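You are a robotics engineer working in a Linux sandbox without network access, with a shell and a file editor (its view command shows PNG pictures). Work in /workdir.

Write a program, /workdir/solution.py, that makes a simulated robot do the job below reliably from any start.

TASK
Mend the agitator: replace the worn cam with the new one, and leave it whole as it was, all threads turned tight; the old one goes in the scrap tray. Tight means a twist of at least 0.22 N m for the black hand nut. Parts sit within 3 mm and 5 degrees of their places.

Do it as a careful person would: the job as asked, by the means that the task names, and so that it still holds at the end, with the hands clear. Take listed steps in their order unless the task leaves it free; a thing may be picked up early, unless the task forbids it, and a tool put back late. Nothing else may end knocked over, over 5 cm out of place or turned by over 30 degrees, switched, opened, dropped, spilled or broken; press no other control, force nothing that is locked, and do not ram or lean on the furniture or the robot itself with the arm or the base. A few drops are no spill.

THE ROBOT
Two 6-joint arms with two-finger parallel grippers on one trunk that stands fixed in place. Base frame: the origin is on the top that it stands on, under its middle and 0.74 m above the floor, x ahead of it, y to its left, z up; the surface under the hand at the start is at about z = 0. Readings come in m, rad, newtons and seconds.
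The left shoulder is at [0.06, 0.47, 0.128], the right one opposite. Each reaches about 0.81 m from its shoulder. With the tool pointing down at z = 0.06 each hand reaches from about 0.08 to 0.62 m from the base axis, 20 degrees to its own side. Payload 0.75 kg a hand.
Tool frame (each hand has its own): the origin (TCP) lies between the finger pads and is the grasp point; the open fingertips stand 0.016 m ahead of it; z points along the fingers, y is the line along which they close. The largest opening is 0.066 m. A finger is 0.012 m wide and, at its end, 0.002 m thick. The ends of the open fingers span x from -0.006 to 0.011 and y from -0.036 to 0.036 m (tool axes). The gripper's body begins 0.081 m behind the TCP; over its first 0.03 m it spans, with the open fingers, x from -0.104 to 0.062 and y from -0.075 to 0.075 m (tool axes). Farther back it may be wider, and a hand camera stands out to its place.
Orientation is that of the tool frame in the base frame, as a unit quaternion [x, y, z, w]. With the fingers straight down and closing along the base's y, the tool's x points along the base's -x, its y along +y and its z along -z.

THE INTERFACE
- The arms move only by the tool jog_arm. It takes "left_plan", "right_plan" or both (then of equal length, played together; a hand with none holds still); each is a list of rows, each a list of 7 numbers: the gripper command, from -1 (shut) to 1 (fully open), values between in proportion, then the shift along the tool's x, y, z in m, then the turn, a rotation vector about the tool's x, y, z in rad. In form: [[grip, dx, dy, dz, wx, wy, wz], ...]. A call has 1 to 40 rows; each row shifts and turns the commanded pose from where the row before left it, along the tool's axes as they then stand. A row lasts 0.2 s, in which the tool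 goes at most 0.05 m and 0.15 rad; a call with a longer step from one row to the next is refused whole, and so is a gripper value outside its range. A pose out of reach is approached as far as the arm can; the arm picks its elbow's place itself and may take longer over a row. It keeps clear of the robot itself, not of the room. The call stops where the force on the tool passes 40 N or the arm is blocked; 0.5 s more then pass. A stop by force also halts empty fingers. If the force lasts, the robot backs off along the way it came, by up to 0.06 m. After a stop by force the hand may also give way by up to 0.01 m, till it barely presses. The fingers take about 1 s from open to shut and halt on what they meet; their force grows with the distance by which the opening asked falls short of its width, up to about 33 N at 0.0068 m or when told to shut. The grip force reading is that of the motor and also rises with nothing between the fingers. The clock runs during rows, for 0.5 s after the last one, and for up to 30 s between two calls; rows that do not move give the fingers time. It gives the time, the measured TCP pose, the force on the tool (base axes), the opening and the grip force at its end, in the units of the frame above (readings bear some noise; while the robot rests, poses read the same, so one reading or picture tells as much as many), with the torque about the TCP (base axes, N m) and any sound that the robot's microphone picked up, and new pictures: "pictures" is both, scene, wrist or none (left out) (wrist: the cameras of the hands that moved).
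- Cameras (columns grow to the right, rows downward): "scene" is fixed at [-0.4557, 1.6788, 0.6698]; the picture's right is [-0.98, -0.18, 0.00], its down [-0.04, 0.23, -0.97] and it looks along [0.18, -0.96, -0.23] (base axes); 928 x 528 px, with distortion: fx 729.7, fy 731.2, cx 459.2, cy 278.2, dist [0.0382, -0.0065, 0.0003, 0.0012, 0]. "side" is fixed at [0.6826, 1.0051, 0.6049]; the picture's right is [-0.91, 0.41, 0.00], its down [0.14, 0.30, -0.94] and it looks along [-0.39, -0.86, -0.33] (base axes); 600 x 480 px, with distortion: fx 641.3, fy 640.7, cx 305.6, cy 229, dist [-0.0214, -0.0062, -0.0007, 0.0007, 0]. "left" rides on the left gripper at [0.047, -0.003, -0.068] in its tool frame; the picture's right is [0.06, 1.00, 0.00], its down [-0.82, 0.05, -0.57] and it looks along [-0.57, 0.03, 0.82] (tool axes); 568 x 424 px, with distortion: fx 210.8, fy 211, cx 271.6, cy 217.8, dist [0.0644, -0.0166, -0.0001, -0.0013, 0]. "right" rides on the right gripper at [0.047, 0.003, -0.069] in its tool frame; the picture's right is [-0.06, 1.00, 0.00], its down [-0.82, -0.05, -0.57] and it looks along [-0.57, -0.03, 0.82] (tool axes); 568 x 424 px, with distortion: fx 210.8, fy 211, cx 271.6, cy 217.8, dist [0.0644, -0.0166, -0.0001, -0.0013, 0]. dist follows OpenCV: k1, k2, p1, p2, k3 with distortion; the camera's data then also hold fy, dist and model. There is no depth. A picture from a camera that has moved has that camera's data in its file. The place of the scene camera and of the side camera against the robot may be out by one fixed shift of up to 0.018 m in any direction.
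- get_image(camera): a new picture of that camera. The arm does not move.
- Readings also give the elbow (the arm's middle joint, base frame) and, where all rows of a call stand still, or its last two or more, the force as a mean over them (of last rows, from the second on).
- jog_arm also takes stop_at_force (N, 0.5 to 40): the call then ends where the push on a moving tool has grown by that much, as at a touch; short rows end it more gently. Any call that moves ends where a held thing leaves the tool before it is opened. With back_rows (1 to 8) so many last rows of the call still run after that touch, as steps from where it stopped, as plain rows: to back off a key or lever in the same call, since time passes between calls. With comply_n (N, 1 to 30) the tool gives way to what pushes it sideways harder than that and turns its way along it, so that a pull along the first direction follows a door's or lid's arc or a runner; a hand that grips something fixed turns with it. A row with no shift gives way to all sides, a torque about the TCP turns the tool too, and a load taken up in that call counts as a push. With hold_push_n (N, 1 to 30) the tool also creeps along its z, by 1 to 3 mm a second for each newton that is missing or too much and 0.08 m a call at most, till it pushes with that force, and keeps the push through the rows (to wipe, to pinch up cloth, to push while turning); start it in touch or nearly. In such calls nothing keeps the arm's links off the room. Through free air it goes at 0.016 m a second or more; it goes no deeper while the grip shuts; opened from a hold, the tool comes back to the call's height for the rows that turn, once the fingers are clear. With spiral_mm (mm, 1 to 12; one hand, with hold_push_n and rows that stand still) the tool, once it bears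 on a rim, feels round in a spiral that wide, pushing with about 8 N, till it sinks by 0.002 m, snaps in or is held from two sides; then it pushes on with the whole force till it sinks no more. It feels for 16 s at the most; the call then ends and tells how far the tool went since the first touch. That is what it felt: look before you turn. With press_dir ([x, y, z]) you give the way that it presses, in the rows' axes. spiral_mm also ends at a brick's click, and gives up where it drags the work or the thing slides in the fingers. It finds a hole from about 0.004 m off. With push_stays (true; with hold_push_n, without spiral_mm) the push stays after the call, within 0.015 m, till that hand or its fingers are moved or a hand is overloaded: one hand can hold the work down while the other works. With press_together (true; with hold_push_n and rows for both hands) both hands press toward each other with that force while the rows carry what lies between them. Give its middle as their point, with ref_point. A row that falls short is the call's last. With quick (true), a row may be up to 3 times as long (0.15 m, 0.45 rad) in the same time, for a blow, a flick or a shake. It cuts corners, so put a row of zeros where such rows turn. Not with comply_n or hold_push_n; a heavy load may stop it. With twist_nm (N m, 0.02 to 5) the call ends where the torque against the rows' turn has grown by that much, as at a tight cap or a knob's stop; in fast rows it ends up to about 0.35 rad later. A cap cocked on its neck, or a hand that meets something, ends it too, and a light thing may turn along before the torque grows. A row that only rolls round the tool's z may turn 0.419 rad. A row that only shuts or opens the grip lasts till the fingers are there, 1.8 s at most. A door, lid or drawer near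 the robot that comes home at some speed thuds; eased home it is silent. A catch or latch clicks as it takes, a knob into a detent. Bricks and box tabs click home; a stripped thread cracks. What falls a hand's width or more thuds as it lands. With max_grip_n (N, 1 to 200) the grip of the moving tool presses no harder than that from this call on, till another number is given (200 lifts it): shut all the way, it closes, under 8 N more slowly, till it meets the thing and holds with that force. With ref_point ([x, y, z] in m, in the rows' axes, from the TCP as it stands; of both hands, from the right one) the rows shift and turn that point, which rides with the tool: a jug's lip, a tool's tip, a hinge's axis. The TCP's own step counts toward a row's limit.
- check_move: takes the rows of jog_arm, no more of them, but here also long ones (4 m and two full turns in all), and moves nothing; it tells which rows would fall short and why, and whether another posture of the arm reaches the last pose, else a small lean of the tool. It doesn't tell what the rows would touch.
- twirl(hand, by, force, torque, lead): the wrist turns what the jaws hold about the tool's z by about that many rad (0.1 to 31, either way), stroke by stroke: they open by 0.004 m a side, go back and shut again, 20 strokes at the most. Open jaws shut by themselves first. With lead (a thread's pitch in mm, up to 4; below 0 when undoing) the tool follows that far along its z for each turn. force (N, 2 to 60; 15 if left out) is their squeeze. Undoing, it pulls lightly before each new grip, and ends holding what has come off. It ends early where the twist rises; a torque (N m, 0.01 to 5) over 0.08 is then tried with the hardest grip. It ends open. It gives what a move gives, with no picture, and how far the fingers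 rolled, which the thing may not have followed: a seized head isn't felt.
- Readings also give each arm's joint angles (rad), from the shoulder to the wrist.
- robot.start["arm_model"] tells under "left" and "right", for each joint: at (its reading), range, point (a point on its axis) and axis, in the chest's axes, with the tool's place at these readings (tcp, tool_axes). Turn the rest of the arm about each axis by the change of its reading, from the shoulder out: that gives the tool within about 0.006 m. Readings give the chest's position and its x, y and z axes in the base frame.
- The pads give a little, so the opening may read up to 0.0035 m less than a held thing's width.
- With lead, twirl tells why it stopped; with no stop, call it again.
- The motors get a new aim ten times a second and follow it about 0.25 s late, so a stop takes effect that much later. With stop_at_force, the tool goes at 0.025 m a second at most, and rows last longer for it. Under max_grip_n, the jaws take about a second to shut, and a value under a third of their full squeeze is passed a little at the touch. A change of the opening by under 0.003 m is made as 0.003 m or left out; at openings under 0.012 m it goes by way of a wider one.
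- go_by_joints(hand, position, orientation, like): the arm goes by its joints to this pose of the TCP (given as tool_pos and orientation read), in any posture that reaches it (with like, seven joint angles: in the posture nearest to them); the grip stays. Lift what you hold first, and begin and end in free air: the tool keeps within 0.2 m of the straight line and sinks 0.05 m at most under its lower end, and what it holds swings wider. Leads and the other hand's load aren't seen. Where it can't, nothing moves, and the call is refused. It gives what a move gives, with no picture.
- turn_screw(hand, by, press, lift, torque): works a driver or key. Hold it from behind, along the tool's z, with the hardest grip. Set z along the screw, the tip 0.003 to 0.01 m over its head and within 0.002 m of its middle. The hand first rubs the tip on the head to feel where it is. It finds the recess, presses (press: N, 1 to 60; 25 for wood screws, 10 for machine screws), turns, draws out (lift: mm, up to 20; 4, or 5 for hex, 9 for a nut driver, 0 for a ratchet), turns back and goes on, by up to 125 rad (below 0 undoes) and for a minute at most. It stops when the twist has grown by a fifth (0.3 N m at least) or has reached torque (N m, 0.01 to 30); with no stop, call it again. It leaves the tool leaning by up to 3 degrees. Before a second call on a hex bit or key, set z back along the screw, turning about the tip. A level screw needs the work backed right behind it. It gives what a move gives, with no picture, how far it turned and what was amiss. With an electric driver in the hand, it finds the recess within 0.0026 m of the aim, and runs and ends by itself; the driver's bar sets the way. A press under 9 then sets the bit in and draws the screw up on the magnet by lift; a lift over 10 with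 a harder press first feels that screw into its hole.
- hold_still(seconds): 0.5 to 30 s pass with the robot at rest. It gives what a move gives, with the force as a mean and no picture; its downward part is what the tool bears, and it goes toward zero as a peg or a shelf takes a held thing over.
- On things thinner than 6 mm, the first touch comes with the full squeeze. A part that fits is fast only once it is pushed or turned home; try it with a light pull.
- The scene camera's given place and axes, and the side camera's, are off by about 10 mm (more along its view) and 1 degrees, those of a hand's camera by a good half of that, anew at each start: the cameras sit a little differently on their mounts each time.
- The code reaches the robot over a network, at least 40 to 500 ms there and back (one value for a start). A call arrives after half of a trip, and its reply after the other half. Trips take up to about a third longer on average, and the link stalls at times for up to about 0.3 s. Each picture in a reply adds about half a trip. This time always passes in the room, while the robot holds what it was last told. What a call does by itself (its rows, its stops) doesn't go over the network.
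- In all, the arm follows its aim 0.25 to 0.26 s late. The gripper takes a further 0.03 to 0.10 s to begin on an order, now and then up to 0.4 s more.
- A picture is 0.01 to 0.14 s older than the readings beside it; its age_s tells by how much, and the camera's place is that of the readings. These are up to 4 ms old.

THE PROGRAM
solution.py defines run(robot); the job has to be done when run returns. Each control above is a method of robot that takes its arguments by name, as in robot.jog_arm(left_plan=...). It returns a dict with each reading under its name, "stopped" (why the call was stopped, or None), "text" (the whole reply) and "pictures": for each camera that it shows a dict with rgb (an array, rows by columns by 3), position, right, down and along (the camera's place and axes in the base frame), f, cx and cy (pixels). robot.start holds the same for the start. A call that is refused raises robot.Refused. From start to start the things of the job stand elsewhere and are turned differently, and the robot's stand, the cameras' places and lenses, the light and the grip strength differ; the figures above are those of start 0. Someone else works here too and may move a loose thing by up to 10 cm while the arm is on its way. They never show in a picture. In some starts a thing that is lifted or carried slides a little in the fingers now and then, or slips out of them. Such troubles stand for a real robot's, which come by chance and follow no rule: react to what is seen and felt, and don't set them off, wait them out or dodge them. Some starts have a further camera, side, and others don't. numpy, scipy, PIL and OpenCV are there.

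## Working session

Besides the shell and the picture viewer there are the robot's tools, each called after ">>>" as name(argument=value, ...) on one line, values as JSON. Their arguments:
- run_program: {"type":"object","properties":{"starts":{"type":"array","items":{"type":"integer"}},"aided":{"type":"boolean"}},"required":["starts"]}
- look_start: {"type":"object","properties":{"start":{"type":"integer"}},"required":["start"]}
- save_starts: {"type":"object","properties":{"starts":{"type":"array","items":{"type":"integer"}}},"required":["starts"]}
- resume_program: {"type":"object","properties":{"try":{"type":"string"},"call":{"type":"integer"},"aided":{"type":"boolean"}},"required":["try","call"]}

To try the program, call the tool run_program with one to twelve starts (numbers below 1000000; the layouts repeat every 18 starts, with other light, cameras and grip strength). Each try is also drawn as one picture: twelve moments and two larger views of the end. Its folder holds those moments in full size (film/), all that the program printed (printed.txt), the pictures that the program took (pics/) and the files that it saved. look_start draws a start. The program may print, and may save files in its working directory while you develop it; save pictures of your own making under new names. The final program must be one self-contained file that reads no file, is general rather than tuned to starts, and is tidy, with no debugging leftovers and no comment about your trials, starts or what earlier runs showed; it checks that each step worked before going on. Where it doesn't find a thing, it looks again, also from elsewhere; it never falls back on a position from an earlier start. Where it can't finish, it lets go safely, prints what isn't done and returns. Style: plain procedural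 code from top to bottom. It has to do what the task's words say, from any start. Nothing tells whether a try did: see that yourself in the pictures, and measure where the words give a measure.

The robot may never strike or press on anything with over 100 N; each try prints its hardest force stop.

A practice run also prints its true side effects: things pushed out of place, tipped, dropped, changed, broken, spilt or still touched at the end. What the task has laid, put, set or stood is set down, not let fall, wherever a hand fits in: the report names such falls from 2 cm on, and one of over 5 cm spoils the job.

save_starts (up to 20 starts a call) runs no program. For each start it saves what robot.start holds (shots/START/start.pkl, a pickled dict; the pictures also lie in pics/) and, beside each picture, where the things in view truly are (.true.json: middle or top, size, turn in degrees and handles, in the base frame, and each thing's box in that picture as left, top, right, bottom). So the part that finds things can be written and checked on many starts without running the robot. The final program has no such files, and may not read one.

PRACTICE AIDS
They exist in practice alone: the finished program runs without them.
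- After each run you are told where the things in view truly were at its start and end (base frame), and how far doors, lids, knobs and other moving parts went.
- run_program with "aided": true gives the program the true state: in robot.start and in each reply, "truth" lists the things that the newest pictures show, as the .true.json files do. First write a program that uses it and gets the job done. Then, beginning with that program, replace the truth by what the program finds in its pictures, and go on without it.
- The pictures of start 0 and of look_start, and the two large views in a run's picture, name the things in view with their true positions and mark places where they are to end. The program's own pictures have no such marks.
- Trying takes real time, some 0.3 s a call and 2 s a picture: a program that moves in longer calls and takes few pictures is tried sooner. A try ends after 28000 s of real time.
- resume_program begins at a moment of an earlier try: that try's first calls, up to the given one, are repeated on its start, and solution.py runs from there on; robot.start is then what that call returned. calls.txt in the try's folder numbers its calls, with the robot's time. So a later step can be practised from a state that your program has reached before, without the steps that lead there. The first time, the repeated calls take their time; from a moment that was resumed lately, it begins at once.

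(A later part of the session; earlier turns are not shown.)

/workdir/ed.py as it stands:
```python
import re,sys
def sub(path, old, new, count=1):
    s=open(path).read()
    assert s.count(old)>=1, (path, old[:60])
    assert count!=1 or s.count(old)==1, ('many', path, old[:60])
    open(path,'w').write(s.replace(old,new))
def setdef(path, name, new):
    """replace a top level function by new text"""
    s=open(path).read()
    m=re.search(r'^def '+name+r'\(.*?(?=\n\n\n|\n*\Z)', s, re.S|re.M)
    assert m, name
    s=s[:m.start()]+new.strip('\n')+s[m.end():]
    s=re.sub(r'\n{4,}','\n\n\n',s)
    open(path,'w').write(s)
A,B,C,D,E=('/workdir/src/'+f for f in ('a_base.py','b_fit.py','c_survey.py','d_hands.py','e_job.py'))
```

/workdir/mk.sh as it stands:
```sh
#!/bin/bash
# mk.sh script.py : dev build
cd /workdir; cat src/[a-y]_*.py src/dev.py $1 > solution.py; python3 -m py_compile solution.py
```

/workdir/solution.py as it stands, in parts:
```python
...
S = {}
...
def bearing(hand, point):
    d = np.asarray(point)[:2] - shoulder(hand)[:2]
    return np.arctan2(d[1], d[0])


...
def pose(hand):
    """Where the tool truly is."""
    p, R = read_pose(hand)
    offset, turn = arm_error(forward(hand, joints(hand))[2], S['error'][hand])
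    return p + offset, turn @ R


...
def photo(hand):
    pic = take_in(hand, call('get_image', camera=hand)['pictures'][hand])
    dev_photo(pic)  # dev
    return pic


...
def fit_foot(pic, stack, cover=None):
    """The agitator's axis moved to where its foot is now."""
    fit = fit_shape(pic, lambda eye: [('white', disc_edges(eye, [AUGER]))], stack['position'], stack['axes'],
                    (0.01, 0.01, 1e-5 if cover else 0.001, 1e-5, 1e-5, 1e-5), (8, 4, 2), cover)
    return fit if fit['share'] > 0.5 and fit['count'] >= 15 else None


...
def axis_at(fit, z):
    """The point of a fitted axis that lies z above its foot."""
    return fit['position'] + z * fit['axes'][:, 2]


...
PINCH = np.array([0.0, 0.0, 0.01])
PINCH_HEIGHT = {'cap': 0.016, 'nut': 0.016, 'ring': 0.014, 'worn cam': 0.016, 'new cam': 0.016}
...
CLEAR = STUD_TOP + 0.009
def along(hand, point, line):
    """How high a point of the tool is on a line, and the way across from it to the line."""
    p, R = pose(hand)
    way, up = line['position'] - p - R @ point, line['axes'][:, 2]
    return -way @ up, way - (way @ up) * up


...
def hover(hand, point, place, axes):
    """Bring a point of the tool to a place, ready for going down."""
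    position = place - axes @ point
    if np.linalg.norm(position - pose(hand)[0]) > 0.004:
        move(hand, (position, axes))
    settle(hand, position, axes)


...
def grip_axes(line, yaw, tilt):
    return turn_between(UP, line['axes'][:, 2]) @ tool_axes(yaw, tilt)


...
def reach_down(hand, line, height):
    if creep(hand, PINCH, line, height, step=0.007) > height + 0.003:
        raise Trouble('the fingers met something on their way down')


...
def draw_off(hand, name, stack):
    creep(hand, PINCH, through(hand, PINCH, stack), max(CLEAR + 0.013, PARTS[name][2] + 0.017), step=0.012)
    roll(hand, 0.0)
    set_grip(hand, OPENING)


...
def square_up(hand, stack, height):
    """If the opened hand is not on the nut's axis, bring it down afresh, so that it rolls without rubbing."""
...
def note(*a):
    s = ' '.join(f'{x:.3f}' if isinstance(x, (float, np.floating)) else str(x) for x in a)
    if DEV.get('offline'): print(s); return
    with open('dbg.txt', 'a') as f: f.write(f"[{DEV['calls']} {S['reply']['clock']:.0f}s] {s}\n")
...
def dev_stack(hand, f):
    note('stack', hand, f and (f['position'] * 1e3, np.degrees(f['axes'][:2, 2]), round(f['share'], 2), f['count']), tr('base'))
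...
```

```bash
cd /workdir && cp final_034.py solution.py && cat src/d_hands.py
```

```text
# ---------------------------------------------------------------- careful moves along an axis

PINCH = np.array([0.0, 0.0, 0.01])
PINCH_HEIGHT = {'cap': 0.016, 'nut': 0.016, 'ring': 0.014, 'worn cam': 0.016, 'new cam': 0.016}
GRIP_FORCE = {'cap': 200, 'nut': 200, 'ring': 25, 'worn cam': 25, 'new cam': 25}
CLEAR = STUD_TOP + 0.009


def along(hand, point, line):
    """How high a point of the tool is on a line, and the way across from it to the line."""
    p, R = pose(hand)
    way, up = line['position'] - p - R @ point, line['axes'][:, 2]
    return -way @ up, way - (way @ up) * up


def nudge(hand, point, line, rise, steer=True):
    """One step along a line. The wrist, which has the least friction, steers the point onto it."""
    R = pose(hand)[1]
    wrist = np.array([0.0, 0.0, 0.2])
    lever, across = point + wrist, along(hand, point, line)[1] @ R
    turn = 0.8 * steer * np.cross(lever, np.clip(across, -0.005, 0.005)) / (lever @ lever) * [1, 1, 0]
    jog(hand, [np.r_[np.cross(turn, wrist) + rise * line['axes'][:, 2] @ R, turn]])


def creep(hand, point, line, height, step=0.005, steer_above=0.0):
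    """Slide a point of the tool to a height on a line, unless it is held back; gives the height reached.

    The arm is soft, so how far it lags behind its orders tells how hard it presses or pulls.
    """
    now = along(hand, point, line)[0]
    sense, lag = np.sign(height - now), 0.0
    while sense * (height - now) > 0.0015 and lag < (0.026 if sense > 0 else 0.005):
        asked, before = min(step, 0.7 * abs(height - now) + 0.0005 + lag), now
        nudge(hand, point, line, sense * asked, now > steer_above)
        now = along(hand, point, line)[0]
        went = sense * (now - before)
        lag = 0.0 if went > 0.6 * asked else lag + asked - went
        dev_creep(hand, point, line, lag)  # dev
    return now


def through(hand, point, line):
    """The line moved across so that it passes through a point of the tool."""
    return dict(line, position=line['position'] - along(hand, point, line)[1])


def hover(hand, point, place, axes):
    """Bring a point of the tool to a place, ready for going down."""
    position = place - axes @ point
    if np.linalg.norm(position - pose(hand)[0]) > 0.004:
        move(hand, (position, axes))
    settle(hand, position, axes)


def rolled(hand):
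    """How far the hand is rolled about its own z; the two arms count this joint opposite ways."""
    q = joints(hand)
    _, R, J = forward(hand, q)
    return q[5] * np.sign(J[3:, 5] @ R[:, 2])


def roll(hand, angle, rise=0.0, step=0.4, **options):
    turn = angle - rolled(hand)
    n = max(1, int(np.ceil(abs(turn) / step)))
    return jog(hand, [[0, 0, -rise / n, 0, 0, turn / n]] * n, **options)


def roll_to_yaw(hand, yaw):
    for _ in range(2):
        roll(hand, rolled(hand) - wrap(yaw - yaw_of(pose(hand)[1])), step=0.2)


# ---------------------------------------------------------------- room for the hand

# The open hand and the wrist as balls: x, y, z in tool axes, and radius. The fingertips come first.
HAND_BALLS = np.array([[2, 35, 10, 5], [2, -35, 10, 5], [0, 44, -22, 13], [0, -44, -22, 13], [0, 53, -62, 18],
                       [0, -53, -62, 18], [0, 52, -98, 24], [0, -52, -98, 24], [-84, 0, -98, 22], [-42, 0, -100, 24],
                       [40, 0, -98, 24], [0, 0, -150, 40], [0, 0, -200, 45], [0, 0, -240, 40]]) / 1000
LEANS = np.radians(np.arange(-35, 51, 5))
YAWS = np.radians(np.arange(-165, 166, 15))


def obstacles(hand, name):
    """What stands on the table besides this part, as upright cylinders: middle, radius and top."""
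    foot = S['stack'][hand]['position']
    parked = [(place, PARTS[part][0], PARTS[part][2] - PARTS[part][1])
              for part, place in S['place'].items() if part not in [name, *S['on']]]
    return parked + [(foot, 0.027, STUD_TOP), (foot, 0.055, 0.05), (foot, DISC[0], 0.008), (np.zeros(3), 0.05, 1.0),
                     (shoulder(hand), 0.09, 0.03), (shoulder(hand), 0.05, 0.2)]


def clearance(hand, name, position, axes):
    """How near the hand comes to anything as it goes down to this pose."""
    balls, sizes = position + HAND_BALLS[:, :3] @ axes.T, HAND_BALLS[:, 3]
    gaps = [(balls[:, 2] - sizes - 0.003)[2:]]
    for middle, radius, top in obstacles(hand, name):
        beside = np.linalg.norm((balls - middle)[:, :2], axis=1) - radius
        gaps.append(np.hypot(np.maximum(beside, 0), np.maximum(balls[:, 2] - top, 0)) - sizes)
    return np.concatenate(gaps).min()


def at_ease(hand, position, axes):
    """Whether the arm takes this pose well clear of its limits and of a straight wrist."""
    q = inverse(hand, position, axes)
    return (np.linalg.norm(forward(hand, q)[0] - position) < 0.002
            and q[1] > -1.7 and 0.5 < q[2] < 2.9 and abs(q[3]) < 1.2 and 0.45 < q[4] < 2.1 and abs(q[5]) < 2.8)


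def choose_axes(hand, name, place, point, choices):
    """Of some (cost, yaw, lean), the cheapest with room for bringing a point of the tool to a place, or None.

    Little room costs extra, and so does reaching out behind the place and the agitator, where the leaflet leans.
    """
    rated, limit = [], max(place[0] + 0.04, S['stack'][hand]['position'][0] + 0.12)
    for cost, yaw, lean in choices:
        axes = tool_axes(yaw, lean)
        x, _, z = (place + (HAND_BALLS[:, :3] - point) @ axes.T).T
        behind = np.max(x + HAND_BALLS[:, 3] - limit - 0.65 * z, initial=0.0)
        room = min(clearance(hand, name, place - axes @ point, axes), 0.015)
        if room > 0.002:
            rated.append((cost + 20 * behind - 6 * room + 0.05 * abs(wrap(yaw - bearing(hand, place))), axes))
    for _, axes in sorted(rated, key=lambda choice: choice[0]):
        if at_ease(hand, place - axes @ point, axes) and gets_down_to(hand, place - axes @ point, axes):
            return axes
    return None


def lean_to_leave(up):
    """For a part whose top points along up in the tool's axes: a cost, and the best lean for setting it down.

    Upright costs nothing; where the hand cannot lean that far, the part should at least rest on a side or an end.
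    """
    wanted = np.arctan2(-up[0], -up[2])
    leans = np.r_[np.clip(wanted, LEANS[0], LEANS[-1]), LEANS]
    off = np.abs(wrap(wanted - leans))
    return min(zip(off + 2 * np.abs(wrap(off, np.pi / 2)), leans))


# ---------------------------------------------------------------- taking and leaving parts

def tilt_for(hand, name):
    """How far the hand has to lean to take a part over the stud; the nut needs an upright hand."""
    place = at_height(S['stack'][hand]['position'], 0.25 if name == 'cap' else 0.23)
    return 0.0 if name == 'nut' else tilt_to_reach(hand, place, bearing(hand, place))


def grip_axes(line, yaw, tilt):
    return turn_between(UP, line['axes'][:, 2]) @ tool_axes(yaw, tilt)


def shut_on(hand, name, underside, up):
    """Shut the fingers on a part and note how it lies in them."""
    width = set_grip(hand, 0.0, GRIP_FORCE[name])
    show(hand, 'shut', name, 'base')  # dev
    if not -0.0045 < width - 2 * PARTS[name][0] < (0.0105 if 'cam' in name else 0.002):
        raise Trouble(f'the fingers did not close on the {name}')
    p, R = pose(hand)
    S['tried'].clear()
    S['held'][hand] = dict(name=name, width=width, offset=(underside - p) @ R * [1, 0, 1], up=up @ R)


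def open_from(hand, name):
    """Open the fingers till they are just clear of a part."""
    held = S['held'].pop(hand, None)
    set_grip(hand, (held['width'] if held else 2 * PARTS[name][0]) + 0.014)


def see_held(hand, pic):
    """Measure how the part lies in the fingers now; it may have slid or swung between them."""
    held = S['held'][hand]
    p, R = pic['tool']

    def possible(fit):
        axis = np.linspace(fit['position'], axis_at(fit, fit['solid'][2]), 9)
        return (np.linalg.norm(axis - p - R @ PINCH, axis=1).min() < 0.015
                and (held['name'] != 'cap' or hole_contrast(pic, fit, CAP_HOLE[1]) > 0.3))

    def search(swings, span, rises):
        return best_of(find_part(pic, held['name'], p + R @ held['offset'], span,
                                 turn_between(UP, R @ rot([0, swung, 0]) @ held['up']), rises, 0.1, possible)
                       for swung in swings)

    for _ in range(3):
        fit, before = search([0.0], 0.012, np.linspace(-0.006, 0.006, 5)), held['up']
        if fit is None or fit['share'] < 0.58:
            other = search(np.radians([-45, -30, -15, 0, 15, 30, 45]), 0.025, np.linspace(-0.016, 0.008, 7))
            if fit is None or (other and merit(other) > 1.4 * merit(fit)):
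                fit = other
        if fit is None:
            raise Trouble(f"the {held['name']} does not lie well in the fingers")
        held.update(offset=(fit['position'] - p) @ R, up=fit['axes'][:, 2] @ R)
        if np.linalg.norm(held['up'] - before) < 0.06:
            break
    note('held', held['name'], held['offset'] * 1e3, np.degrees(held['up'][:2]), fit['share'], fit['count'], fit['colour'])  # dev
    return dict(fit, solid=(max(fit['solid'][0], DOG_RADIUS * (held['name'] == 'new cam')), *fit['solid'][1:]))


def carry_axes(hand, yaw, up=UP):
    """The tool's axes that stand the held part upright."""
    held_up = S['held'][hand]['up']
    axes = tool_axes(yaw, np.arctan2(-held_up[0], -held_up[2]))
    return turn_between(axes @ held_up, up) @ axes


def carry_pose(hand, underside, yaw=None):
    axes = carry_axes(hand, bearing(hand, underside) if yaw is None else yaw)
    return underside - axes @ S['held'][hand]['offset'], axes


def before_stack(hand):
    """A point on the way between the agitator's top and the table."""
    foot = S['stack'][hand]['position']
    return at_height(foot, CLEAR) - 0.08 * heading(bearing(hand, foot))


def line_up_over_stack(hand, tilt):
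    """Bring the open hand over the agitator's axis."""
    stack, height = look_at_stack(hand), PARTS['cap'][2] + 0.017 if 'cap' in S['on'] else CLEAR + 0.013
    for tries in range(4):
        hover(hand, PINCH, axis_at(stack, height), grip_axes(stack, bearing(hand, stack['position']), tilt))
        stack = fit_stack(photo(hand), S['on'], stack['position']) or look_at_stack(hand)
        S['stack'][hand] = stack
        dev_stack(hand, stack)  # dev
        if np.linalg.norm(along(hand, PINCH, stack)[1]) < 0.0025 + 0.0005 * tries:
            return stack
    raise Trouble('the hand did not come to rest over the agitator')


def reach_down(hand, line, height):
    if creep(hand, PINCH, line, height, step=0.007) > height + 0.003:
        raise Trouble('the fingers met something on their way down')


def take_off(hand, name):
    """Take the uppermost part off the agitator."""
    stack, foot = line_up_over_stack(hand, tilt_for(hand, name)), PARTS[name][1]
    reach_down(hand, stack, foot + PINCH_HEIGHT[name])
    if name == 'nut':
        foot = unscrew(hand, stack)
    else:
        shut_on(hand, name, axis_at(stack, foot), stack['axes'][:, 2])
    point = S['held'][hand]['offset']
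    line = through(hand, point, stack)
    if name == 'cap':
        creep(hand, point, line, foot + 0.009, steer_above=1.0)
    if creep(hand, point, line, CLEAR, step=0.007) < CLEAR - 0.004:
        raise Trouble(f'the {name} did not come off')
    S['on'].remove(name)
    roll(hand, 0.0)
    move(hand, carry_pose(hand, before_stack(hand)))
    see_held(hand, photo(hand))


def pick_axes(hand, name, fit):
    """The hand's axes for taking an upright part (the new cam between its dogs), or None where it has no room."""
    line, yaw = upright(fit['position']), bearing(hand, fit['position'])
    if name == 'new cam':
        yaw += wrap(fit['dogs'] + np.pi / 4 - yaw, np.pi / 2)
    axes = grip_axes(line, yaw, tilt_for(hand, name))
    position = axis_at(line, PINCH_HEIGHT[name]) - axes @ PINCH
    roomy = clearance(hand, name, position, axes) > -0.004 and 0.15 < reach_to(hand, position) < 0.56
    return axes if roomy and gets_down_to(hand, position, axes) else None


def pick_up(hand, name):
    """Take a part that stands on the table or in a tray."""
    fit = look_for_part(hand, name)
    for tries in range(4):
        axes = pick_axes(hand, name, fit)
        if axes is None:
            raise Trouble(f'there is no room for the hand at the {name}')
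        hover(hand, PINCH, fit['position'] + 0.06 * UP, axes)
        fit = see_part(hand, name, fit['position'], 0.03) or look_for_part(hand, name)
        line = upright(fit['position'])
        height, across = along(hand, PINCH, line)
        if np.linalg.norm(across) < 0.003 + 0.0005 * tries and height < 0.08:
            break
    else:
        raise Trouble(f'the hand did not come to rest over the {name}')
    S['tried'].append(yaw_of(axes))
    reach_down(hand, line, PINCH_HEIGHT[name])
    shut_on(hand, name, line['position'], UP)
    S['spots'].append(line['position'])
    shift(hand, 0.07 * UP, step=0.015)
    see_held(hand, photo(hand))


def set_down(hand, spots):
    """Set the held part down, as upright as can be, on the first spot with room; gives the way its top points."""
    held, axes = S['held'][hand], None
    name, (r, foot, top, _) = held['name'], PARTS[held['name']]
    lean = lean_to_leave(held['up'])[1]
    vertical, half = tool_axes(0.0, lean)[2], (top - foot) / 2 * held['up']
    point = held['offset'] + half - vertical * (abs(half @ vertical) + r * abs(np.cross(held['up'], vertical)[1]))
    while axes is None:
        if not spots:
            raise Trouble(f'there is no room to set the {name} down')
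        spot = spots.pop(0)
        axes = choose_axes(hand, name, spot, point, [(0.0, bearing(hand, spot) + yaw, lean) for yaw in YAWS])
    position, line = spot - axes @ point, upright(spot)
    note('leave', name, np.degrees([wrap(yaw_of(axes) - bearing(hand, spot)), lean]), axes @ held['up'])  # dev
    move(hand, (at_height(position, max(pose(hand)[0][2], 0.12)), axes), (position + 0.05 * UP, axes))
    move(hand, (position + 0.025 * UP, axes), step=0.01)
    for _ in range(3):
        shift(hand, -(along(hand, point, line)[0] + 0.012) * UP, step=0.005, stop_at_force=4)
        note('set down', along(hand, point, line)[0] * 1e3)  # dev
        if along(hand, point, line)[0] < 0.006:
            break
    if along(hand, point, line)[0] > 0.018:
        raise Trouble(f'something is in the way of the {name}')
    S['place'][name] = spot
    open_from(hand, name)
    shift(hand, 0.07 * UP, step=0.015)
    set_grip(hand, OPENING)
    return axes @ held['up']


def check_standing(hand, name):
    fit = see_part(hand, name, S['place'][name], 0.04)
    if fit is None:
        raise Trouble(f'the {name} does not stand where it was put')
    S['place'][name] = fit['position']


def lay_in_tray(hand, tray):
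    """Set the held part down in the scrap tray, after a look that the tray is still there."""
    move(hand, carry_pose(hand, at_height(tray, CLEAR)), carry_pose(hand, tray + 0.1 * UP))
    pic = photo(hand)
    points, bare, dark = table_map(pic, tray, TRAY_FLOOR, see_held(hand, pic))
    near = np.linalg.norm(points - tray, axis=2) < 0.045
    note('over tray', bare[near].sum(), dark[near].sum(), near.sum())  # dev
    if bare[near].sum() > 0.3 * dark[near].sum():
        raise Trouble('the scrap tray is no longer where it was')
    set_down(hand, [tray])


def line_up_part(hand):
    """Bring the held part over the stud, upright on the agitator's axis."""
    held, stack = S['held'][hand], S['stack'][hand]
    p, R = pose(hand)
    move(hand, carry_pose(hand, at_height(p, max(0.12, p[2] - 0.025)), yaw_of(R)), carry_pose(hand, before_stack(hand)))
    seen = None
    for tries in range(6):
        pic = photo(hand)
        cover = see_held(hand, pic)
        if held['name'] == 'cap':
            fit = fit_foot(pic, stack, cover)
        else:
            fit = fit_stack(pic, S['on'], stack['position'], cover)
        dev_stack(hand, fit)  # dev
        seen = fit or seen
        if tries and not seen:
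            raise Trouble('the agitator is no longer where it was')
        stack = S['stack'][hand] = seen or stack
        height, across = along(hand, held['offset'], stack)
        lean = np.linalg.norm(np.cross(pose(hand)[1] @ held['up'], stack['axes'][:, 2]))
        note('line up', height * 1e3, across * 1e3, np.degrees(lean))  # dev
        patience = 1 + 0.4 * max(0, tries - 1)
        if np.linalg.norm(across) < 0.002 * patience and lean < 0.025 * patience and height > STUD_TOP + 0.003:
            return stack
        hover(hand, held['offset'], axis_at(stack, CLEAR + 0.002),
              carry_axes(hand, bearing(hand, stack['position']), stack['axes'][:, 2]))
    raise Trouble(f"the {held['name']} could not be lined up with the stud")


def put_on(hand, name):
    """Lower the held part onto the agitator, make it fast and check that it sits."""
    stack, seat = line_up_part(hand), PARTS[name][1]
    point = S['held'][hand]['offset']
    mouth = STUD_TOP if name in ('nut', 'cap') else POST_TOP[2]
    entered = THREAD_START + 0.006 if name == 'nut' else seat + 0.005
    for _ in range(2):
        nudge(hand, point, stack, 0.0)
    creep(hand, point, stack, mouth + 0.004)
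    height = creep(hand, point, stack, seat - 0.003, step=0.003, steer_above=mouth - 0.002)
    if height > entered:
        press(hand, stack, 10, spiral_mm=4)
        height = along(hand, point, stack)[0]
    note('put on', name, height * 1e3, tr(name, 'base'))  # dev
    if height > entered:
        raise Trouble(f'the {name} did not go onto the agitator')
    if name == 'cap':
        press_home(hand, stack)
    open_from(hand, name)
    S['on'].append(name)
    if name == 'nut':
        stack = square_up(hand, stack, height)
        screw_on(hand, stack, height)
    leave_stack(hand, name, stack)


def see_on_stack(hand, name):
    """Look from where the hand is for a part at its place on the agitator."""
    stack = S['stack'][hand]
    return find_part(photo(hand), name, axis_at(stack, PARTS[name][1]), 0.012, stack['axes'], (0.0, 0.008))


def sits(hand, name, slack):
    """Whether the part is seen on the agitator, at most that far above its seat."""
    stack, fit = S['stack'][hand], see_on_stack(hand, name)
    note('seated', name, fit and ((fit['position'] - axis_at(stack, PARTS[name][1])) * 1e3, np.degrees(fit['axes'][:2, 2]), fit['share']), tr(name, 'base'))  # dev
    return fit and (fit['position'] - stack['position']) @ stack['axes'][:, 2] < PARTS[name][1] + slack


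def draw_off(hand, name, stack):
    creep(hand, PINCH, through(hand, PINCH, stack), max(CLEAR + 0.013, PARTS[name][2] + 0.017), step=0.012)
    roll(hand, 0.0)
    set_grip(hand, OPENING)


def leave_stack(hand, name, stack):
    """Draw the hand off a part and check that it sits in its place, in doubt also from the side."""
    draw_off(hand, name, stack)
    if not sits(hand, name, 0.002):
        look_at_stack(hand)
        if not sits(hand, name, 0.003):
            raise Trouble(f'the {name} does not sit in its place')


# ---------------------------------------------------------------- parts that have fallen

def take_fallen(hand, name, fit, tops):
    """Take a part across its width, with the lean that will turn it best; tops are the ways its top may point."""
    axis, place, crowd = fit['axes'][:, 2], middle_of(fit), crowding(fit['pic'], fit)
    if abs(axis[2]) < 0.95:
        yaws = np.arctan2(axis[1], axis[0]) + np.array([0, np.pi])
    elif name == 'new cam':
        yaws = fit['dogs'] + np.pi / 4 + np.pi / 2 * np.arange(4)
    else:
        yaws = bearing(hand, place) + YAWS

    def result(axes):
        return min((lean_to_leave(top @ axes)[0], tuple(top)) for top in tops)

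    def hindrance(yaw):
        """What is seen in the fingers' way at this yaw, or has been felt there."""
        return -2 * (crowd * np.exp(-2j * yaw)).real + sum(0.6 * np.cos(yaw - tried) ** 8 for tried in S['tried'])

    raised = max(0.0, 0.018 - place[2]) * UP
    choices = [(result(tool_axes(yaw, lean))[0] + 0.3 * abs(lean) + hindrance(yaw), yaw, lean)
               for yaw in yaws for lean in LEANS]
    axes = choose_axes(hand, name, place + raised, PINCH, choices)
    if axes is None:
        raise Trouble(f'there is no room for the hand at the {name}')
    note('take fallen', np.degrees([wrap(yaw_of(axes) - bearing(hand, place)), np.arctan2(-axes[2, 0], -axes[2, 2])]), result(axes))  # dev
    move(hand, (at_height(place - axes @ PINCH, 0.25), axes))
    hover(hand, PINCH, place + 0.055 * UP, axes)
    closer = see_part(hand, name, at_height(place, 0.0), 0.03, find_fallen)
    if closer and np.linalg.norm(middle_of(closer) - place) < 0.012:
        place = middle_of(closer)
    S['tried'].append(yaw_of(axes))
    reach_down(hand, upright(at_height(place, 0.0)), max(place[2], 0.018))
    top = np.array(result(axes)[1])
    shut_on(hand, name, place - fit['solid'][2] / 2 * top, top)
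    p, R = pose(hand)
    move(hand, (at_height(p, 0.1), R), (at_height(p, 0.25), R), view_pose(hand, p, 0.0, 0.25))


def stand_up(hand, name):
    """Find a part that may have fallen, and turn it by quarters till it stands upright with room about it."""
    left_as = np.zeros(3)
    for _ in range(6):
        fit = look_for_part(hand, name, find_fallen)
        top = fit['axes'][:, 2]
        free = left_as.any() or not (S['tried'] or abs(crowding(fit['pic'], fit)) > 0.08)
        if top[2] > 0.994 and free and pick_axes(hand, name, fit) is not None:
            return
        if name in ('cap', 'new cam') and abs(top[2]) > 0.7:
            tops = [top]
        elif name in ('cap', 'new cam') and abs(top @ left_as) > 0.5:
            tops = [top * np.sign(top @ left_as)]
        else:
            tops = [top, -top]
        S['spots'] = free_spots(hand)
        take_fallen(hand, name, fit, tops)
        left_as = set_down(hand, S['spots'])
        shift(hand, 0.1 * UP)
    raise Trouble(f'the {name} could not be stood upright')


# ---------------------------------------------------------------- the nut and the cap

ROLL_END = 2.85
THREAD_START = 0.167
STROKE_RISE = ROLL_END * PITCH / np.pi


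def regrip_nut(hand, stack, height, angle):
    """Open, roll the hand back to an angle and take the nut, whose underside is at a height."""
    open_from(hand, 'nut')
    roll(hand, angle)
    for _ in range(3):
        now, across = along(hand, PINCH, stack)
        rise = height + PINCH_HEIGHT['nut'] - now
        if abs(rise) < 0.0015 and np.linalg.norm(across) < 0.0008:
            break
        nudge(hand, PINCH, stack, np.clip(rise, -0.004, 0.004))
    shut_on(hand, 'nut', axis_at(stack, height), stack['axes'][:, 2])


def twist(hand):
    """The torque with which the hand is screwing in."""
    return -np.array(S['reply'][hand + '_torque']) @ pose(hand)[1][:, 2]


def unscrew(hand, stack):
    """Undo the nut stroke by stroke till it follows a light pull; gives its height then."""
    height = PARTS['nut'][1]
    for stroke in range(16):
        regrip_nut(hand, stack, height, ROLL_END)
        if stroke == 0:
            roll(hand, ROLL_END - 0.8, step=0.2)
        roll(hand, -ROLL_END, STROKE_RISE)
        height = min(height + STROKE_RISE, THREAD_START)
        if height > THREAD_START - 0.0005:
            before = along(hand, PINCH, stack)[0]
            nudge(hand, PINCH, stack, 0.013, False)
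            note('pull', (along(hand, PINCH, stack)[0] - before) * 1e3, S['reply'][hand + '_force'], tr('nut'))  # dev
            if along(hand, PINCH, stack)[0] > before + 0.003:
                return height
            nudge(hand, PINCH, stack, -0.013, False)
    raise Trouble('the nut did not come loose')


def square_up(hand, stack, height):
    """If the opened hand is not on the nut's axis, bring it down afresh, so that it rolls without rubbing."""
    lean = np.linalg.norm(np.cross(pose(hand)[1][:, 2], stack['axes'][:, 2]))
    note('square up', np.degrees(lean), along(hand, PINCH, stack)[1] * 1e3)  # dev
    if lean > 0.06 or np.linalg.norm(along(hand, PINCH, stack)[1]) > 0.004:
        draw_off(hand, 'nut', stack)
        hover(hand, PINCH, axis_at(stack, CLEAR + 0.013), grip_axes(stack, bearing(hand, stack['position']), 0.0))
        stack = S['stack'][hand] = fit_foot(photo(hand), stack) or stack
        dev_stack(hand, stack)  # dev
        reach_down(hand, stack, height + PINCH_HEIGHT['nut'])
    return stack


def screw_on(hand, stack, height):
    """Run the nut down its thread and turn it tight."""
    for stroke in range(16):
        regrip_nut(hand, stack, height, -ROLL_END)
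        if stroke == 0:
            nudge(hand, PINCH, stack, -0.003, False)
        roll(hand, -ROLL_END + 0.2)
        reply = roll(hand, ROLL_END, -STROKE_RISE, step=0.25 if stroke < 5 else 0.08, twist_nm=0.2)
        height = max(height - STROKE_RISE, PARTS['nut'][1])
        note('stroke', stroke, rolled(hand), twist(hand), tr('nut', 'base'))  # dev
        if reply['stopped'] and tighten(hand):
            print(f'The nut is tight, at a twist of {twist(hand):.2f} N m.')
            open_from(hand, 'nut')
            return
    raise Trouble('the nut did not get tight')


def tighten(hand):
    """Turn on in small steps till the twist is well over what is asked."""
    for _ in range(40):
        note('tighten', rolled(hand), twist(hand))  # dev
        if twist(hand) > TIGHT:
            return True
        if rolled(hand) > ROLL_END:
            break
        jog(hand, [[0, 0, 0, 0, 0, 0.03]])
    return False


def press(hand, stack, force, **options):
    down = -stack['axes'][:, 2] @ pose(hand)[1]
    return jog(hand, [np.zeros(6)] * 8, hold_push_n=force, press_dir=down.tolist(), **options)


def press_home(hand, stack):
    """Press the cap down till it snaps in."""
    for force in (16, 23, 30, 30):
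        reply = press(hand, stack, force)
        note('press', force, along(hand, S['held'][hand]['offset'], stack)[0] * 1e3, S['reply'][hand + '_force'], tr('cap', 'base'))  # dev
        if 'snap' in reply['text'] or 'click' in reply['text']:
            return
    raise Trouble('the cap did not snap in')


# ---------------------------------------------------------------- the helping hand

def hold_agitator(hand):
    """Take the auger from the side and press the agitator onto the table."""
    grip = axis_at(look_at_stack(hand), 0.105)
    yaw = bearing(hand, grip)
    axes = tool_axes(yaw, np.radians(85))
    ahead = axes[:, 2]
    S['holding'] = hand
    move(hand, (at_height(grip, 0.25) - 0.13 * ahead, tool_axes(yaw, np.radians(20))))
    swing(hand, grip - 0.11 * ahead + 0.07 * UP, axes)
    move(hand, (grip - 0.07 * ahead + 0.03 * UP, axes))
    settle(hand, grip - 0.05 * ahead + 0.015 * UP, axes)
    move(hand, (grip - 0.025 * ahead + 0.007 * UP, axes), step=0.01)
    move(hand, (grip, axes), step=0.01)
    width = set_grip(hand, 0.0, 200)
    show(hand, 'hold')  # dev
    if abs(width - 0.049) > 0.005:
        raise Trouble('the fingers did not close on the auger')
    down = -(UP + 0.15 * heading(yaw)) @ pose(hand)[1]
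    jog(hand, [np.zeros(6)] * 8, hold_push_n=15, press_dir=unit(down).tolist(), push_stays=True)
    S['pressing'] = True
    show(hand, 'pressed')  # dev


def let_go_of_agitator():
    hand = S['holding']
    if not hand:
        return
    if S['pressing']:
        S['pressing'] = False
        shift(hand, 0.024 * UP + 0.005 * pose(hand)[1][:, 2], step=0.008)
    show(hand, 'eased')  # dev
    set_grip(hand, OPENING)
    show(hand, 'opened', 'base', 'scrap')  # dev
    p, R = pose(hand)
    move(hand, (p - 0.03 * R[:, 2] + 0.025 * UP, R), (p - 0.1 * R[:, 2] + 0.07 * UP, R), step=0.02)
    S['holding'] = None
    go_to_rest(hand)
```

```bash
cd /workdir && cat src/e_job.py src/dev.py
```

```text
# ---------------------------------------------------------------- the job

def make_ready(hand, name):
    """The helping hand holds the agitator, except while the cam is changed."""
    helper = OTHER[S['worker']]
    if hand == helper:
        let_go_of_agitator()
    elif not S['holding'] and name != 'new cam':
        hold_agitator(helper)
    S['spots'] = free_spots(hand)


def fetch(hand, name):
    (take_off if name in S['on'] else pick_up)(hand, name)


def set_up(hand, name):
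    calibrate(hand)


def put_aside(hand, name):
    if name in S['on']:
        make_ready(hand, name)
        take_off(hand, name)
        set_down(hand, S['spots'])
        check_standing(hand, name)


def scrap(hand, name):
    make_ready(hand, name)
    tray = look_for_tray(hand)
    fetch(hand, name)
    lay_in_tray(hand, tray)
    check_standing(hand, name)
    if np.linalg.norm(look_for_tray(hand) - S['place'][name]) > 0.04:
        raise Trouble(f'the {name} is not in the scrap tray')


def mount(hand, name):
    make_ready(hand, name)
    look_at_stack(hand)
    fetch(hand, name)
    put_on(hand, name)


def see_dogs(hand, name):
    """Where the seated cam's dogs point, and the turn that brings them midway between the vanes."""
    stack, pic = look_at_stack(hand), photo(hand)
    fit = find_part(pic, name, axis_at(stack, PARTS[name][1]), 0.006, stack['axes'])
    if fit is None:
        raise Trouble(f'the {name} is not seen in its place')
    dogs = seated_dog_angle(pic, fit)
    return dogs, wrap(vane_angle(pic, stack) + np.pi / 4 - dogs, np.pi / 2)


def turn_cam(hand, name, dogs, by):
    """Take the seated cam between its dogs and turn it."""
    stack = line_up_over_stack(hand, 0.0)
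    yaw = yaw_of(pose(hand)[1])
    roll_to_yaw(hand, yaw + wrap(dogs + np.pi / 4 + by / 2 - yaw, np.pi / 2) - by / 2)
    reach_down(hand, stack, PARTS[name][1] + PINCH_HEIGHT[name])
    shut_on(hand, name, axis_at(stack, PARTS[name][1]), stack['axes'][:, 2])
    roll_to_yaw(hand, yaw_of(pose(hand)[1]) + by)
    open_from(hand, name)
    leave_stack(hand, name, stack)


def align(hand, name):
    """Turn the cam till its dogs stand midway between the vanes, as the worn ones did, also once the auger is held."""
    for tries in range(7):
        dogs, amiss = see_dogs(hand, name)
        note('align', np.degrees(amiss), S['holding'], tr(name, 'base', 'auger'))  # dev
        if abs(amiss) > np.radians(4.5 if S['holding'] else 1.8 + 0.4 * tries):
            let_go_of_agitator()
            turn_cam(hand, name, dogs, amiss)
        elif S['holding']:
            return
        else:
            go_to_rest(hand)
            hold_agitator(OTHER[hand])
    print(f'The {name} sits in its place, but may not be turned as the worn one was.')


def inspect(hand, name):
    """See that the agitator still stands whole now that nothing holds it."""
    look_at_stack(hand)


def get_clear(hand):
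    """Bring a hand up from wherever it is, and set down what it carries."""
    if hand in S['held'] and (S['held'][hand]['name'] in S['on'] or grip_width(hand) < 0.02):
        del S['held'][hand]
    if hand not in S['held']:
        set_grip(hand, OPENING)
    p, R = pose(hand)
    creep(hand, PINCH, upright(at_height(p + R @ PINCH, 0.0)), max(p[2], 0.24), step=0.012)
    roll(hand, 0.0)
    if hand in S['held']:
        move(hand, view_pose(hand, pose(hand)[0], 0.06, 0.25))
        set_down(hand, S['spots'] or free_spots(hand))
        shift(hand, 0.1 * UP)
    go_to_rest(hand)


def recover(hand, name):
    """After a mishap, get the hands clear, see whether the part is on the agitator, and else stand it up."""
    get_clear(hand)
    if not S['pressing']:
        let_go_of_agitator()
        go_to_rest(OTHER[hand])
    if name:
        S['on'] = [part for part in S['on'] if part != name]
        look_at_stack(hand)
        if see_on_stack(hand, name):
            S['on'].append(name)
        else:
            let_go_of_agitator()
            stand_up(hand, name)
        note('recovered', S['on'], tr(name, 'base'))  # dev
        go_to_rest(hand)


def attempt(step, hand, name):
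    """Do a step; after a mishap get clear and try again."""
    for tries in range(TRIES):
        try:
            if tries:
                recover(hand, name)
            step(hand, name)
            go_to_rest(hand)
            return
        except Trouble as trouble:
            note('TROUBLE', step.__name__, hand, name, trouble)  # dev
            save_state('trouble')  # dev
            if tries == TRIES - 1:
                raise
            print(f'Trying again because {trouble}.')


def steps():
    worker = S['worker']
    return [(put_aside, worker, 'cap'), (put_aside, worker, 'nut'), (put_aside, worker, 'ring'),
            (scrap, 'right', 'worn cam'), (mount, 'left', 'new cam'), (align, worker, 'new cam'),
            (mount, worker, 'ring'), (mount, worker, 'nut'), (mount, worker, 'cap')]


def get_ready(robot):
    begin(robot)
    S.update(on=['worn cam', 'ring', 'nut', 'cap'], worker='right', holding=None, pressing=False)
    S.update(spots=[], tried=[], done=0)
    for hand in HANDS:
        move(hand, rest_pose(hand))
    for hand in HANDS:
        attempt(set_up, hand, None)
    S['worker'] = min(HANDS, key=lambda hand: reach_to(hand, S['stack'][hand]['position']))


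def work():
    for step, hand, name in steps()[S['done']:]:
        save_state()  # dev
        note('=====', step.__name__, hand, name)  # dev
        attempt(step, hand, name)
        S['done'] += 1
    save_state()  # dev
    let_go_of_agitator()
    attempt(inspect, S['worker'], None)


def let_go_safely():
    """Set down what is carried and bring both hands to rest, the helping hand last."""
    for hand in sorted(HANDS, key=lambda hand: hand == S['holding']):
        try:
            if hand == S['holding']:
                let_go_of_agitator()
            else:
                get_clear(hand)
        except Trouble as trouble:
            print(f'The {hand} hand did not get clear: {trouble}.')


def run(robot):
    try:
        get_ready(robot)
        work()
    except Exception as trouble:
        note('GAVE UP', traceback.format_exc()[-900:])  # dev
        let_go_safely()
        left = [f"{step.__name__.replace('_', ' ')} the {name}" for step, _, name in steps()[S['done']:]]
        print(f"Stopped because {trouble}. Not done: {', '.join(left + ['the last look at the agitator'])}.")
    else:
        note('DONE')  # dev
        print('The agitator is mended, and the worn cam lies in the scrap tray.')
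import pickle, os, time
np.set_printoptions(precision=2, suppress=True, linewidth=250)
DEV = dict(calls=0, pics=0, truth={}, on=True)
def note(*a):
    s = ' '.join(f'{x:.3f}' if isinstance(x, (float, np.floating)) else str(x) for x in a)
    if DEV.get('offline'): print(s); return
    with open('dbg.txt', 'a') as f: f.write(f"[{DEV['calls']} {S['reply']['clock']:.0f}s] {s}\n")
def dev_call(name, arguments, reply):
    DEV['calls'] += 1
    for t in reply.get('truth') or []:
        if 'centre' in t: DEV['truth'][t['name']] = t
    t = DEV['truth']
    if 'agitator base' in t and abs(t['agitator base']['yaw'] - DEV.get('byaw', 999)) > 2.5:
        DEV['byaw'] = t['agitator base']['yaw']; note('   base yaw', tr('base', 'auger', 'nut'), S['reply']['left_force'], S['reply']['right_force'])
    ex = [l for l in reply['text'].split('\n') if not l.startswith(('left_', 'right_', 'left joints', 'right joints', 'chest', 'clock', 'taken', 'stops so far'))]
    if ex and ex != ['every row is in reach']: note('   >>', name, {k: v for k, v in arguments.items() if 'plan' not in k}, ex)
def dev_photo(pic):
    DEV['pics'] += 1; pic['n'] = DEV['pics']
    d = {k: v for k, v in pic.items()}; d['rgb'] = pic['rgb'].astype(np.float16)
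    d['S'] = {k: v for k, v in S.items() if k not in ('robot', 'reply')}; d['truth'] = dict(DEV['truth'])
    d['reply'] = {k: v for k, v in S['reply'].items() if k not in ('pictures',)}
    d['calls'] = DEV['calls']
    pickle.dump(d, open(f"p{pic['n']:03d}.pkl", 'wb'))
def dev_fit(pic, shape, fit):
    if DEV.get('offline'): DEV.setdefault('fits', []).append((pic, fit)); return
    if 'n' in pic:
        X, found, normals = fit['edges']
        with open(f"p{pic['n']:03d}.fit", 'ab') as f: pickle.dump((project(pic, X @ fit['axes'].T + fit['position']), found), f)
NAMES = {'base': 'agitator base', 'auger': 'agitator auger', 'worn cam': 'worn cam', 'new cam': 'new cam', 'ring': 'thrust ring', 'nut': 'black hand nut', 'cap': 'blue softener cap', 'scrap': 'scrap tray'}
def tr(*names):
    out = []
    for n in names:
        t = DEV['truth'].get(NAMES[n])
        if t: out.append(f"{n}:{[round(v*1000) for v in t['centre']]} y{t['yaw']:.0f} t{t['tilt']}")
    return ' | '.join(out)
def show(h, tag='', *names):
    r = S['reply']; p, R = pose(h)
    note(tag, h, p * 1e3, 'z', np.degrees(R[:2, 2]), 'yaw', np.degrees(yaw_of(R)), 'F', r[h + '_force'], 'Tz', r[h + '_torque'][2], 'w', r[h + '_grip_width'] * 1e3, r[h + '_grasp_force'], tr(*names))
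def save_state(name='state'):
    pickle.dump(({k: v for k, v in S.items() if k not in ('robot', 'reply')}, DEV), open(f"{name}_{DEV['calls']}.pkl", 'wb'))
def load_state(robot, f):
    s, d = pickle.load(open(f, 'rb')); S.clear(); S.update(s); S.update(robot=robot, reply=robot.start); DEV.update(d)

def dev_creep(hand, point, line, lag):
    h, a = along(hand, point, line); R = pose(hand)[1]
    note('     creep', f'{h*1e3:.1f}', (a @ R)[:2] * 1e3, f'lag {lag*1e3:.1f}', np.degrees(line['axes'][:, 2] @ R)[:2], 'Fz', S['reply'][hand + '_force'][2])
def dev_stack(hand, f):
    note('stack', hand, f and (f['position'] * 1e3, np.degrees(f['axes'][:2, 2]), round(f['share'], 2), f['count']), tr('base'))
import warnings, traceback
def _warn(message, category, filename, lineno, file=None, line=None):
    note('WARNING', message, ''.join(traceback.format_stack()[-7:-2])[-600:])
warnings.showwarning = _warn
```

```bash
cd /workdir && python3 - <<'EOF'
exec(open('/workdir/ed.py').read())
setdef(D,'square_up','''def square_up(hand, stack, height):
    """If the opened hand has sprung off the nut's axis or sunk, bring it down afresh, so that it rolls freely."""
    (now, across), wanted = along(hand, PINCH, stack), height + PINCH_HEIGHT['nut']
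    lean = np.linalg.norm(np.cross(pose(hand)[1][:, 2], stack['axes'][:, 2]))
    note('square up', np.degrees(lean), across * 1e3, (now - wanted) * 1e3)  # dev
    if lean > 0.06 or np.linalg.norm(across) > 0.003 or now < wanted - 0.007:
        draw_off(hand, 'nut', stack)
        hover(hand, PINCH, axis_at(stack, CLEAR + 0.013), grip_axes(stack, bearing(hand, stack['position']), 0.0))
        stack = S['stack'][hand] = fit_foot(photo(hand), stack) or stack
        dev_stack(hand, stack)  # dev
        reach_down(hand, stack, wanted)
    return stack
''')
EOF
./mk.sh r3.py && grep -n "def square_up" -A14 solution.py
```

```text
1617:def square_up(hand, stack, height):
1618-    """If the opened hand has sprung off the nut's axis or sunk, bring it down afresh, so that it rolls freely."""
1619-    (now, across), wanted = along(hand, PINCH, stack), height + PINCH_HEIGHT['nut']
1620-    lean = np.linalg.norm(np.cross(pose(hand)[1][:, 2], stack['axes'][:, 2]))
1621-    note('square up', np.degrees(lean), across * 1e3, (now - wanted) * 1e3)  # dev
1622-    if lean > 0.06 or np.linalg.norm(across) > 0.003 or now < wanted - 0.007:
1623-        draw_off(hand, 'nut', stack)
1624-        hover(hand, PINCH, axis_at(stack, CLEAR + 0.013), grip_axes(stack, bearing(hand, stack['position']), 0.0))
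1625-        stack = S['stack'][hand] = fit_foot(photo(hand), stack) or stack
1626-        dev_stack(hand, stack)  # dev
1627-        reach_down(hand, stack, wanted)
1628-    return stack
1629-
1630-
1631-def screw_on(hand, stack, height):
```

>>> resume_program(try="034_start218", call=486, aided=true)

```text
start 218: the program ran to its end; ended at 743 s after 29 calls; force stops 0; side effects: agitator auger is still touched; agitator nut is still touched; picture: runs/039_start218/film.png
truly, at the start (base frame, m): agitator base middle [0.228, -0.017, 0.096], turned -127.0 degrees; agitator auger middle [0.228, -0.017, 0.09], turned -127.0 degrees; new cam middle [0.295, 0.285, 0.016], turned -90.0 degrees; thrust ring middle [0.228, -0.017, 0.153], turned -127.0 degrees; black hand nut middle [0.228, -0.017, 0.169], turned -127.0 degrees; blue softener cap middle [0.228, -0.017, 0.201], turned -127.0 degrees; worn cam middle [0.228, -0.017, 0.136], turned -127.0 degrees; scrap tray top [0.307, -0.251, 0.005], turned -83.0 degrees; scrap tray middle [0.307, -0.251, 0.015], turned -83.0 degrees; spares tray middle [0.315, 0.24, 0.007], turned -90.0 degrees; agitator leaflet middle [0.528, -0.023, 0.133], turned -93.0 degrees
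truly, at the end (base frame, m): agitator base middle [0.233, -0.026, 0.096], turned -128.0 degrees; agitator auger middle [0.233, -0.026, 0.09], turned -129.0 degrees; new cam middle [0.233, -0.026, 0.136], turned -118.0 degrees; thrust ring middle [0.233, -0.026, 0.153], turned -128.0 degrees; black hand nut middle [0.233, -0.026, 0.175], turned -122.0 degrees; blue softener cap middle [0.119, -0.148, 0.02], turned -117.0 degrees; worn cam middle [0.307, -0.25, 0.016], turned -153.0 degrees; scrap tray top [0.307, -0.251, 0.005], turned -83.0 degrees; scrap tray middle [0.307, -0.251, 0.015], turned -83.0 degrees; agitator leaflet middle [0.528, -0.023, 0.133], turned -93.0 degrees; spares tray middle [0.315, 0.24, 0.007], turned -90.0 degrees
```

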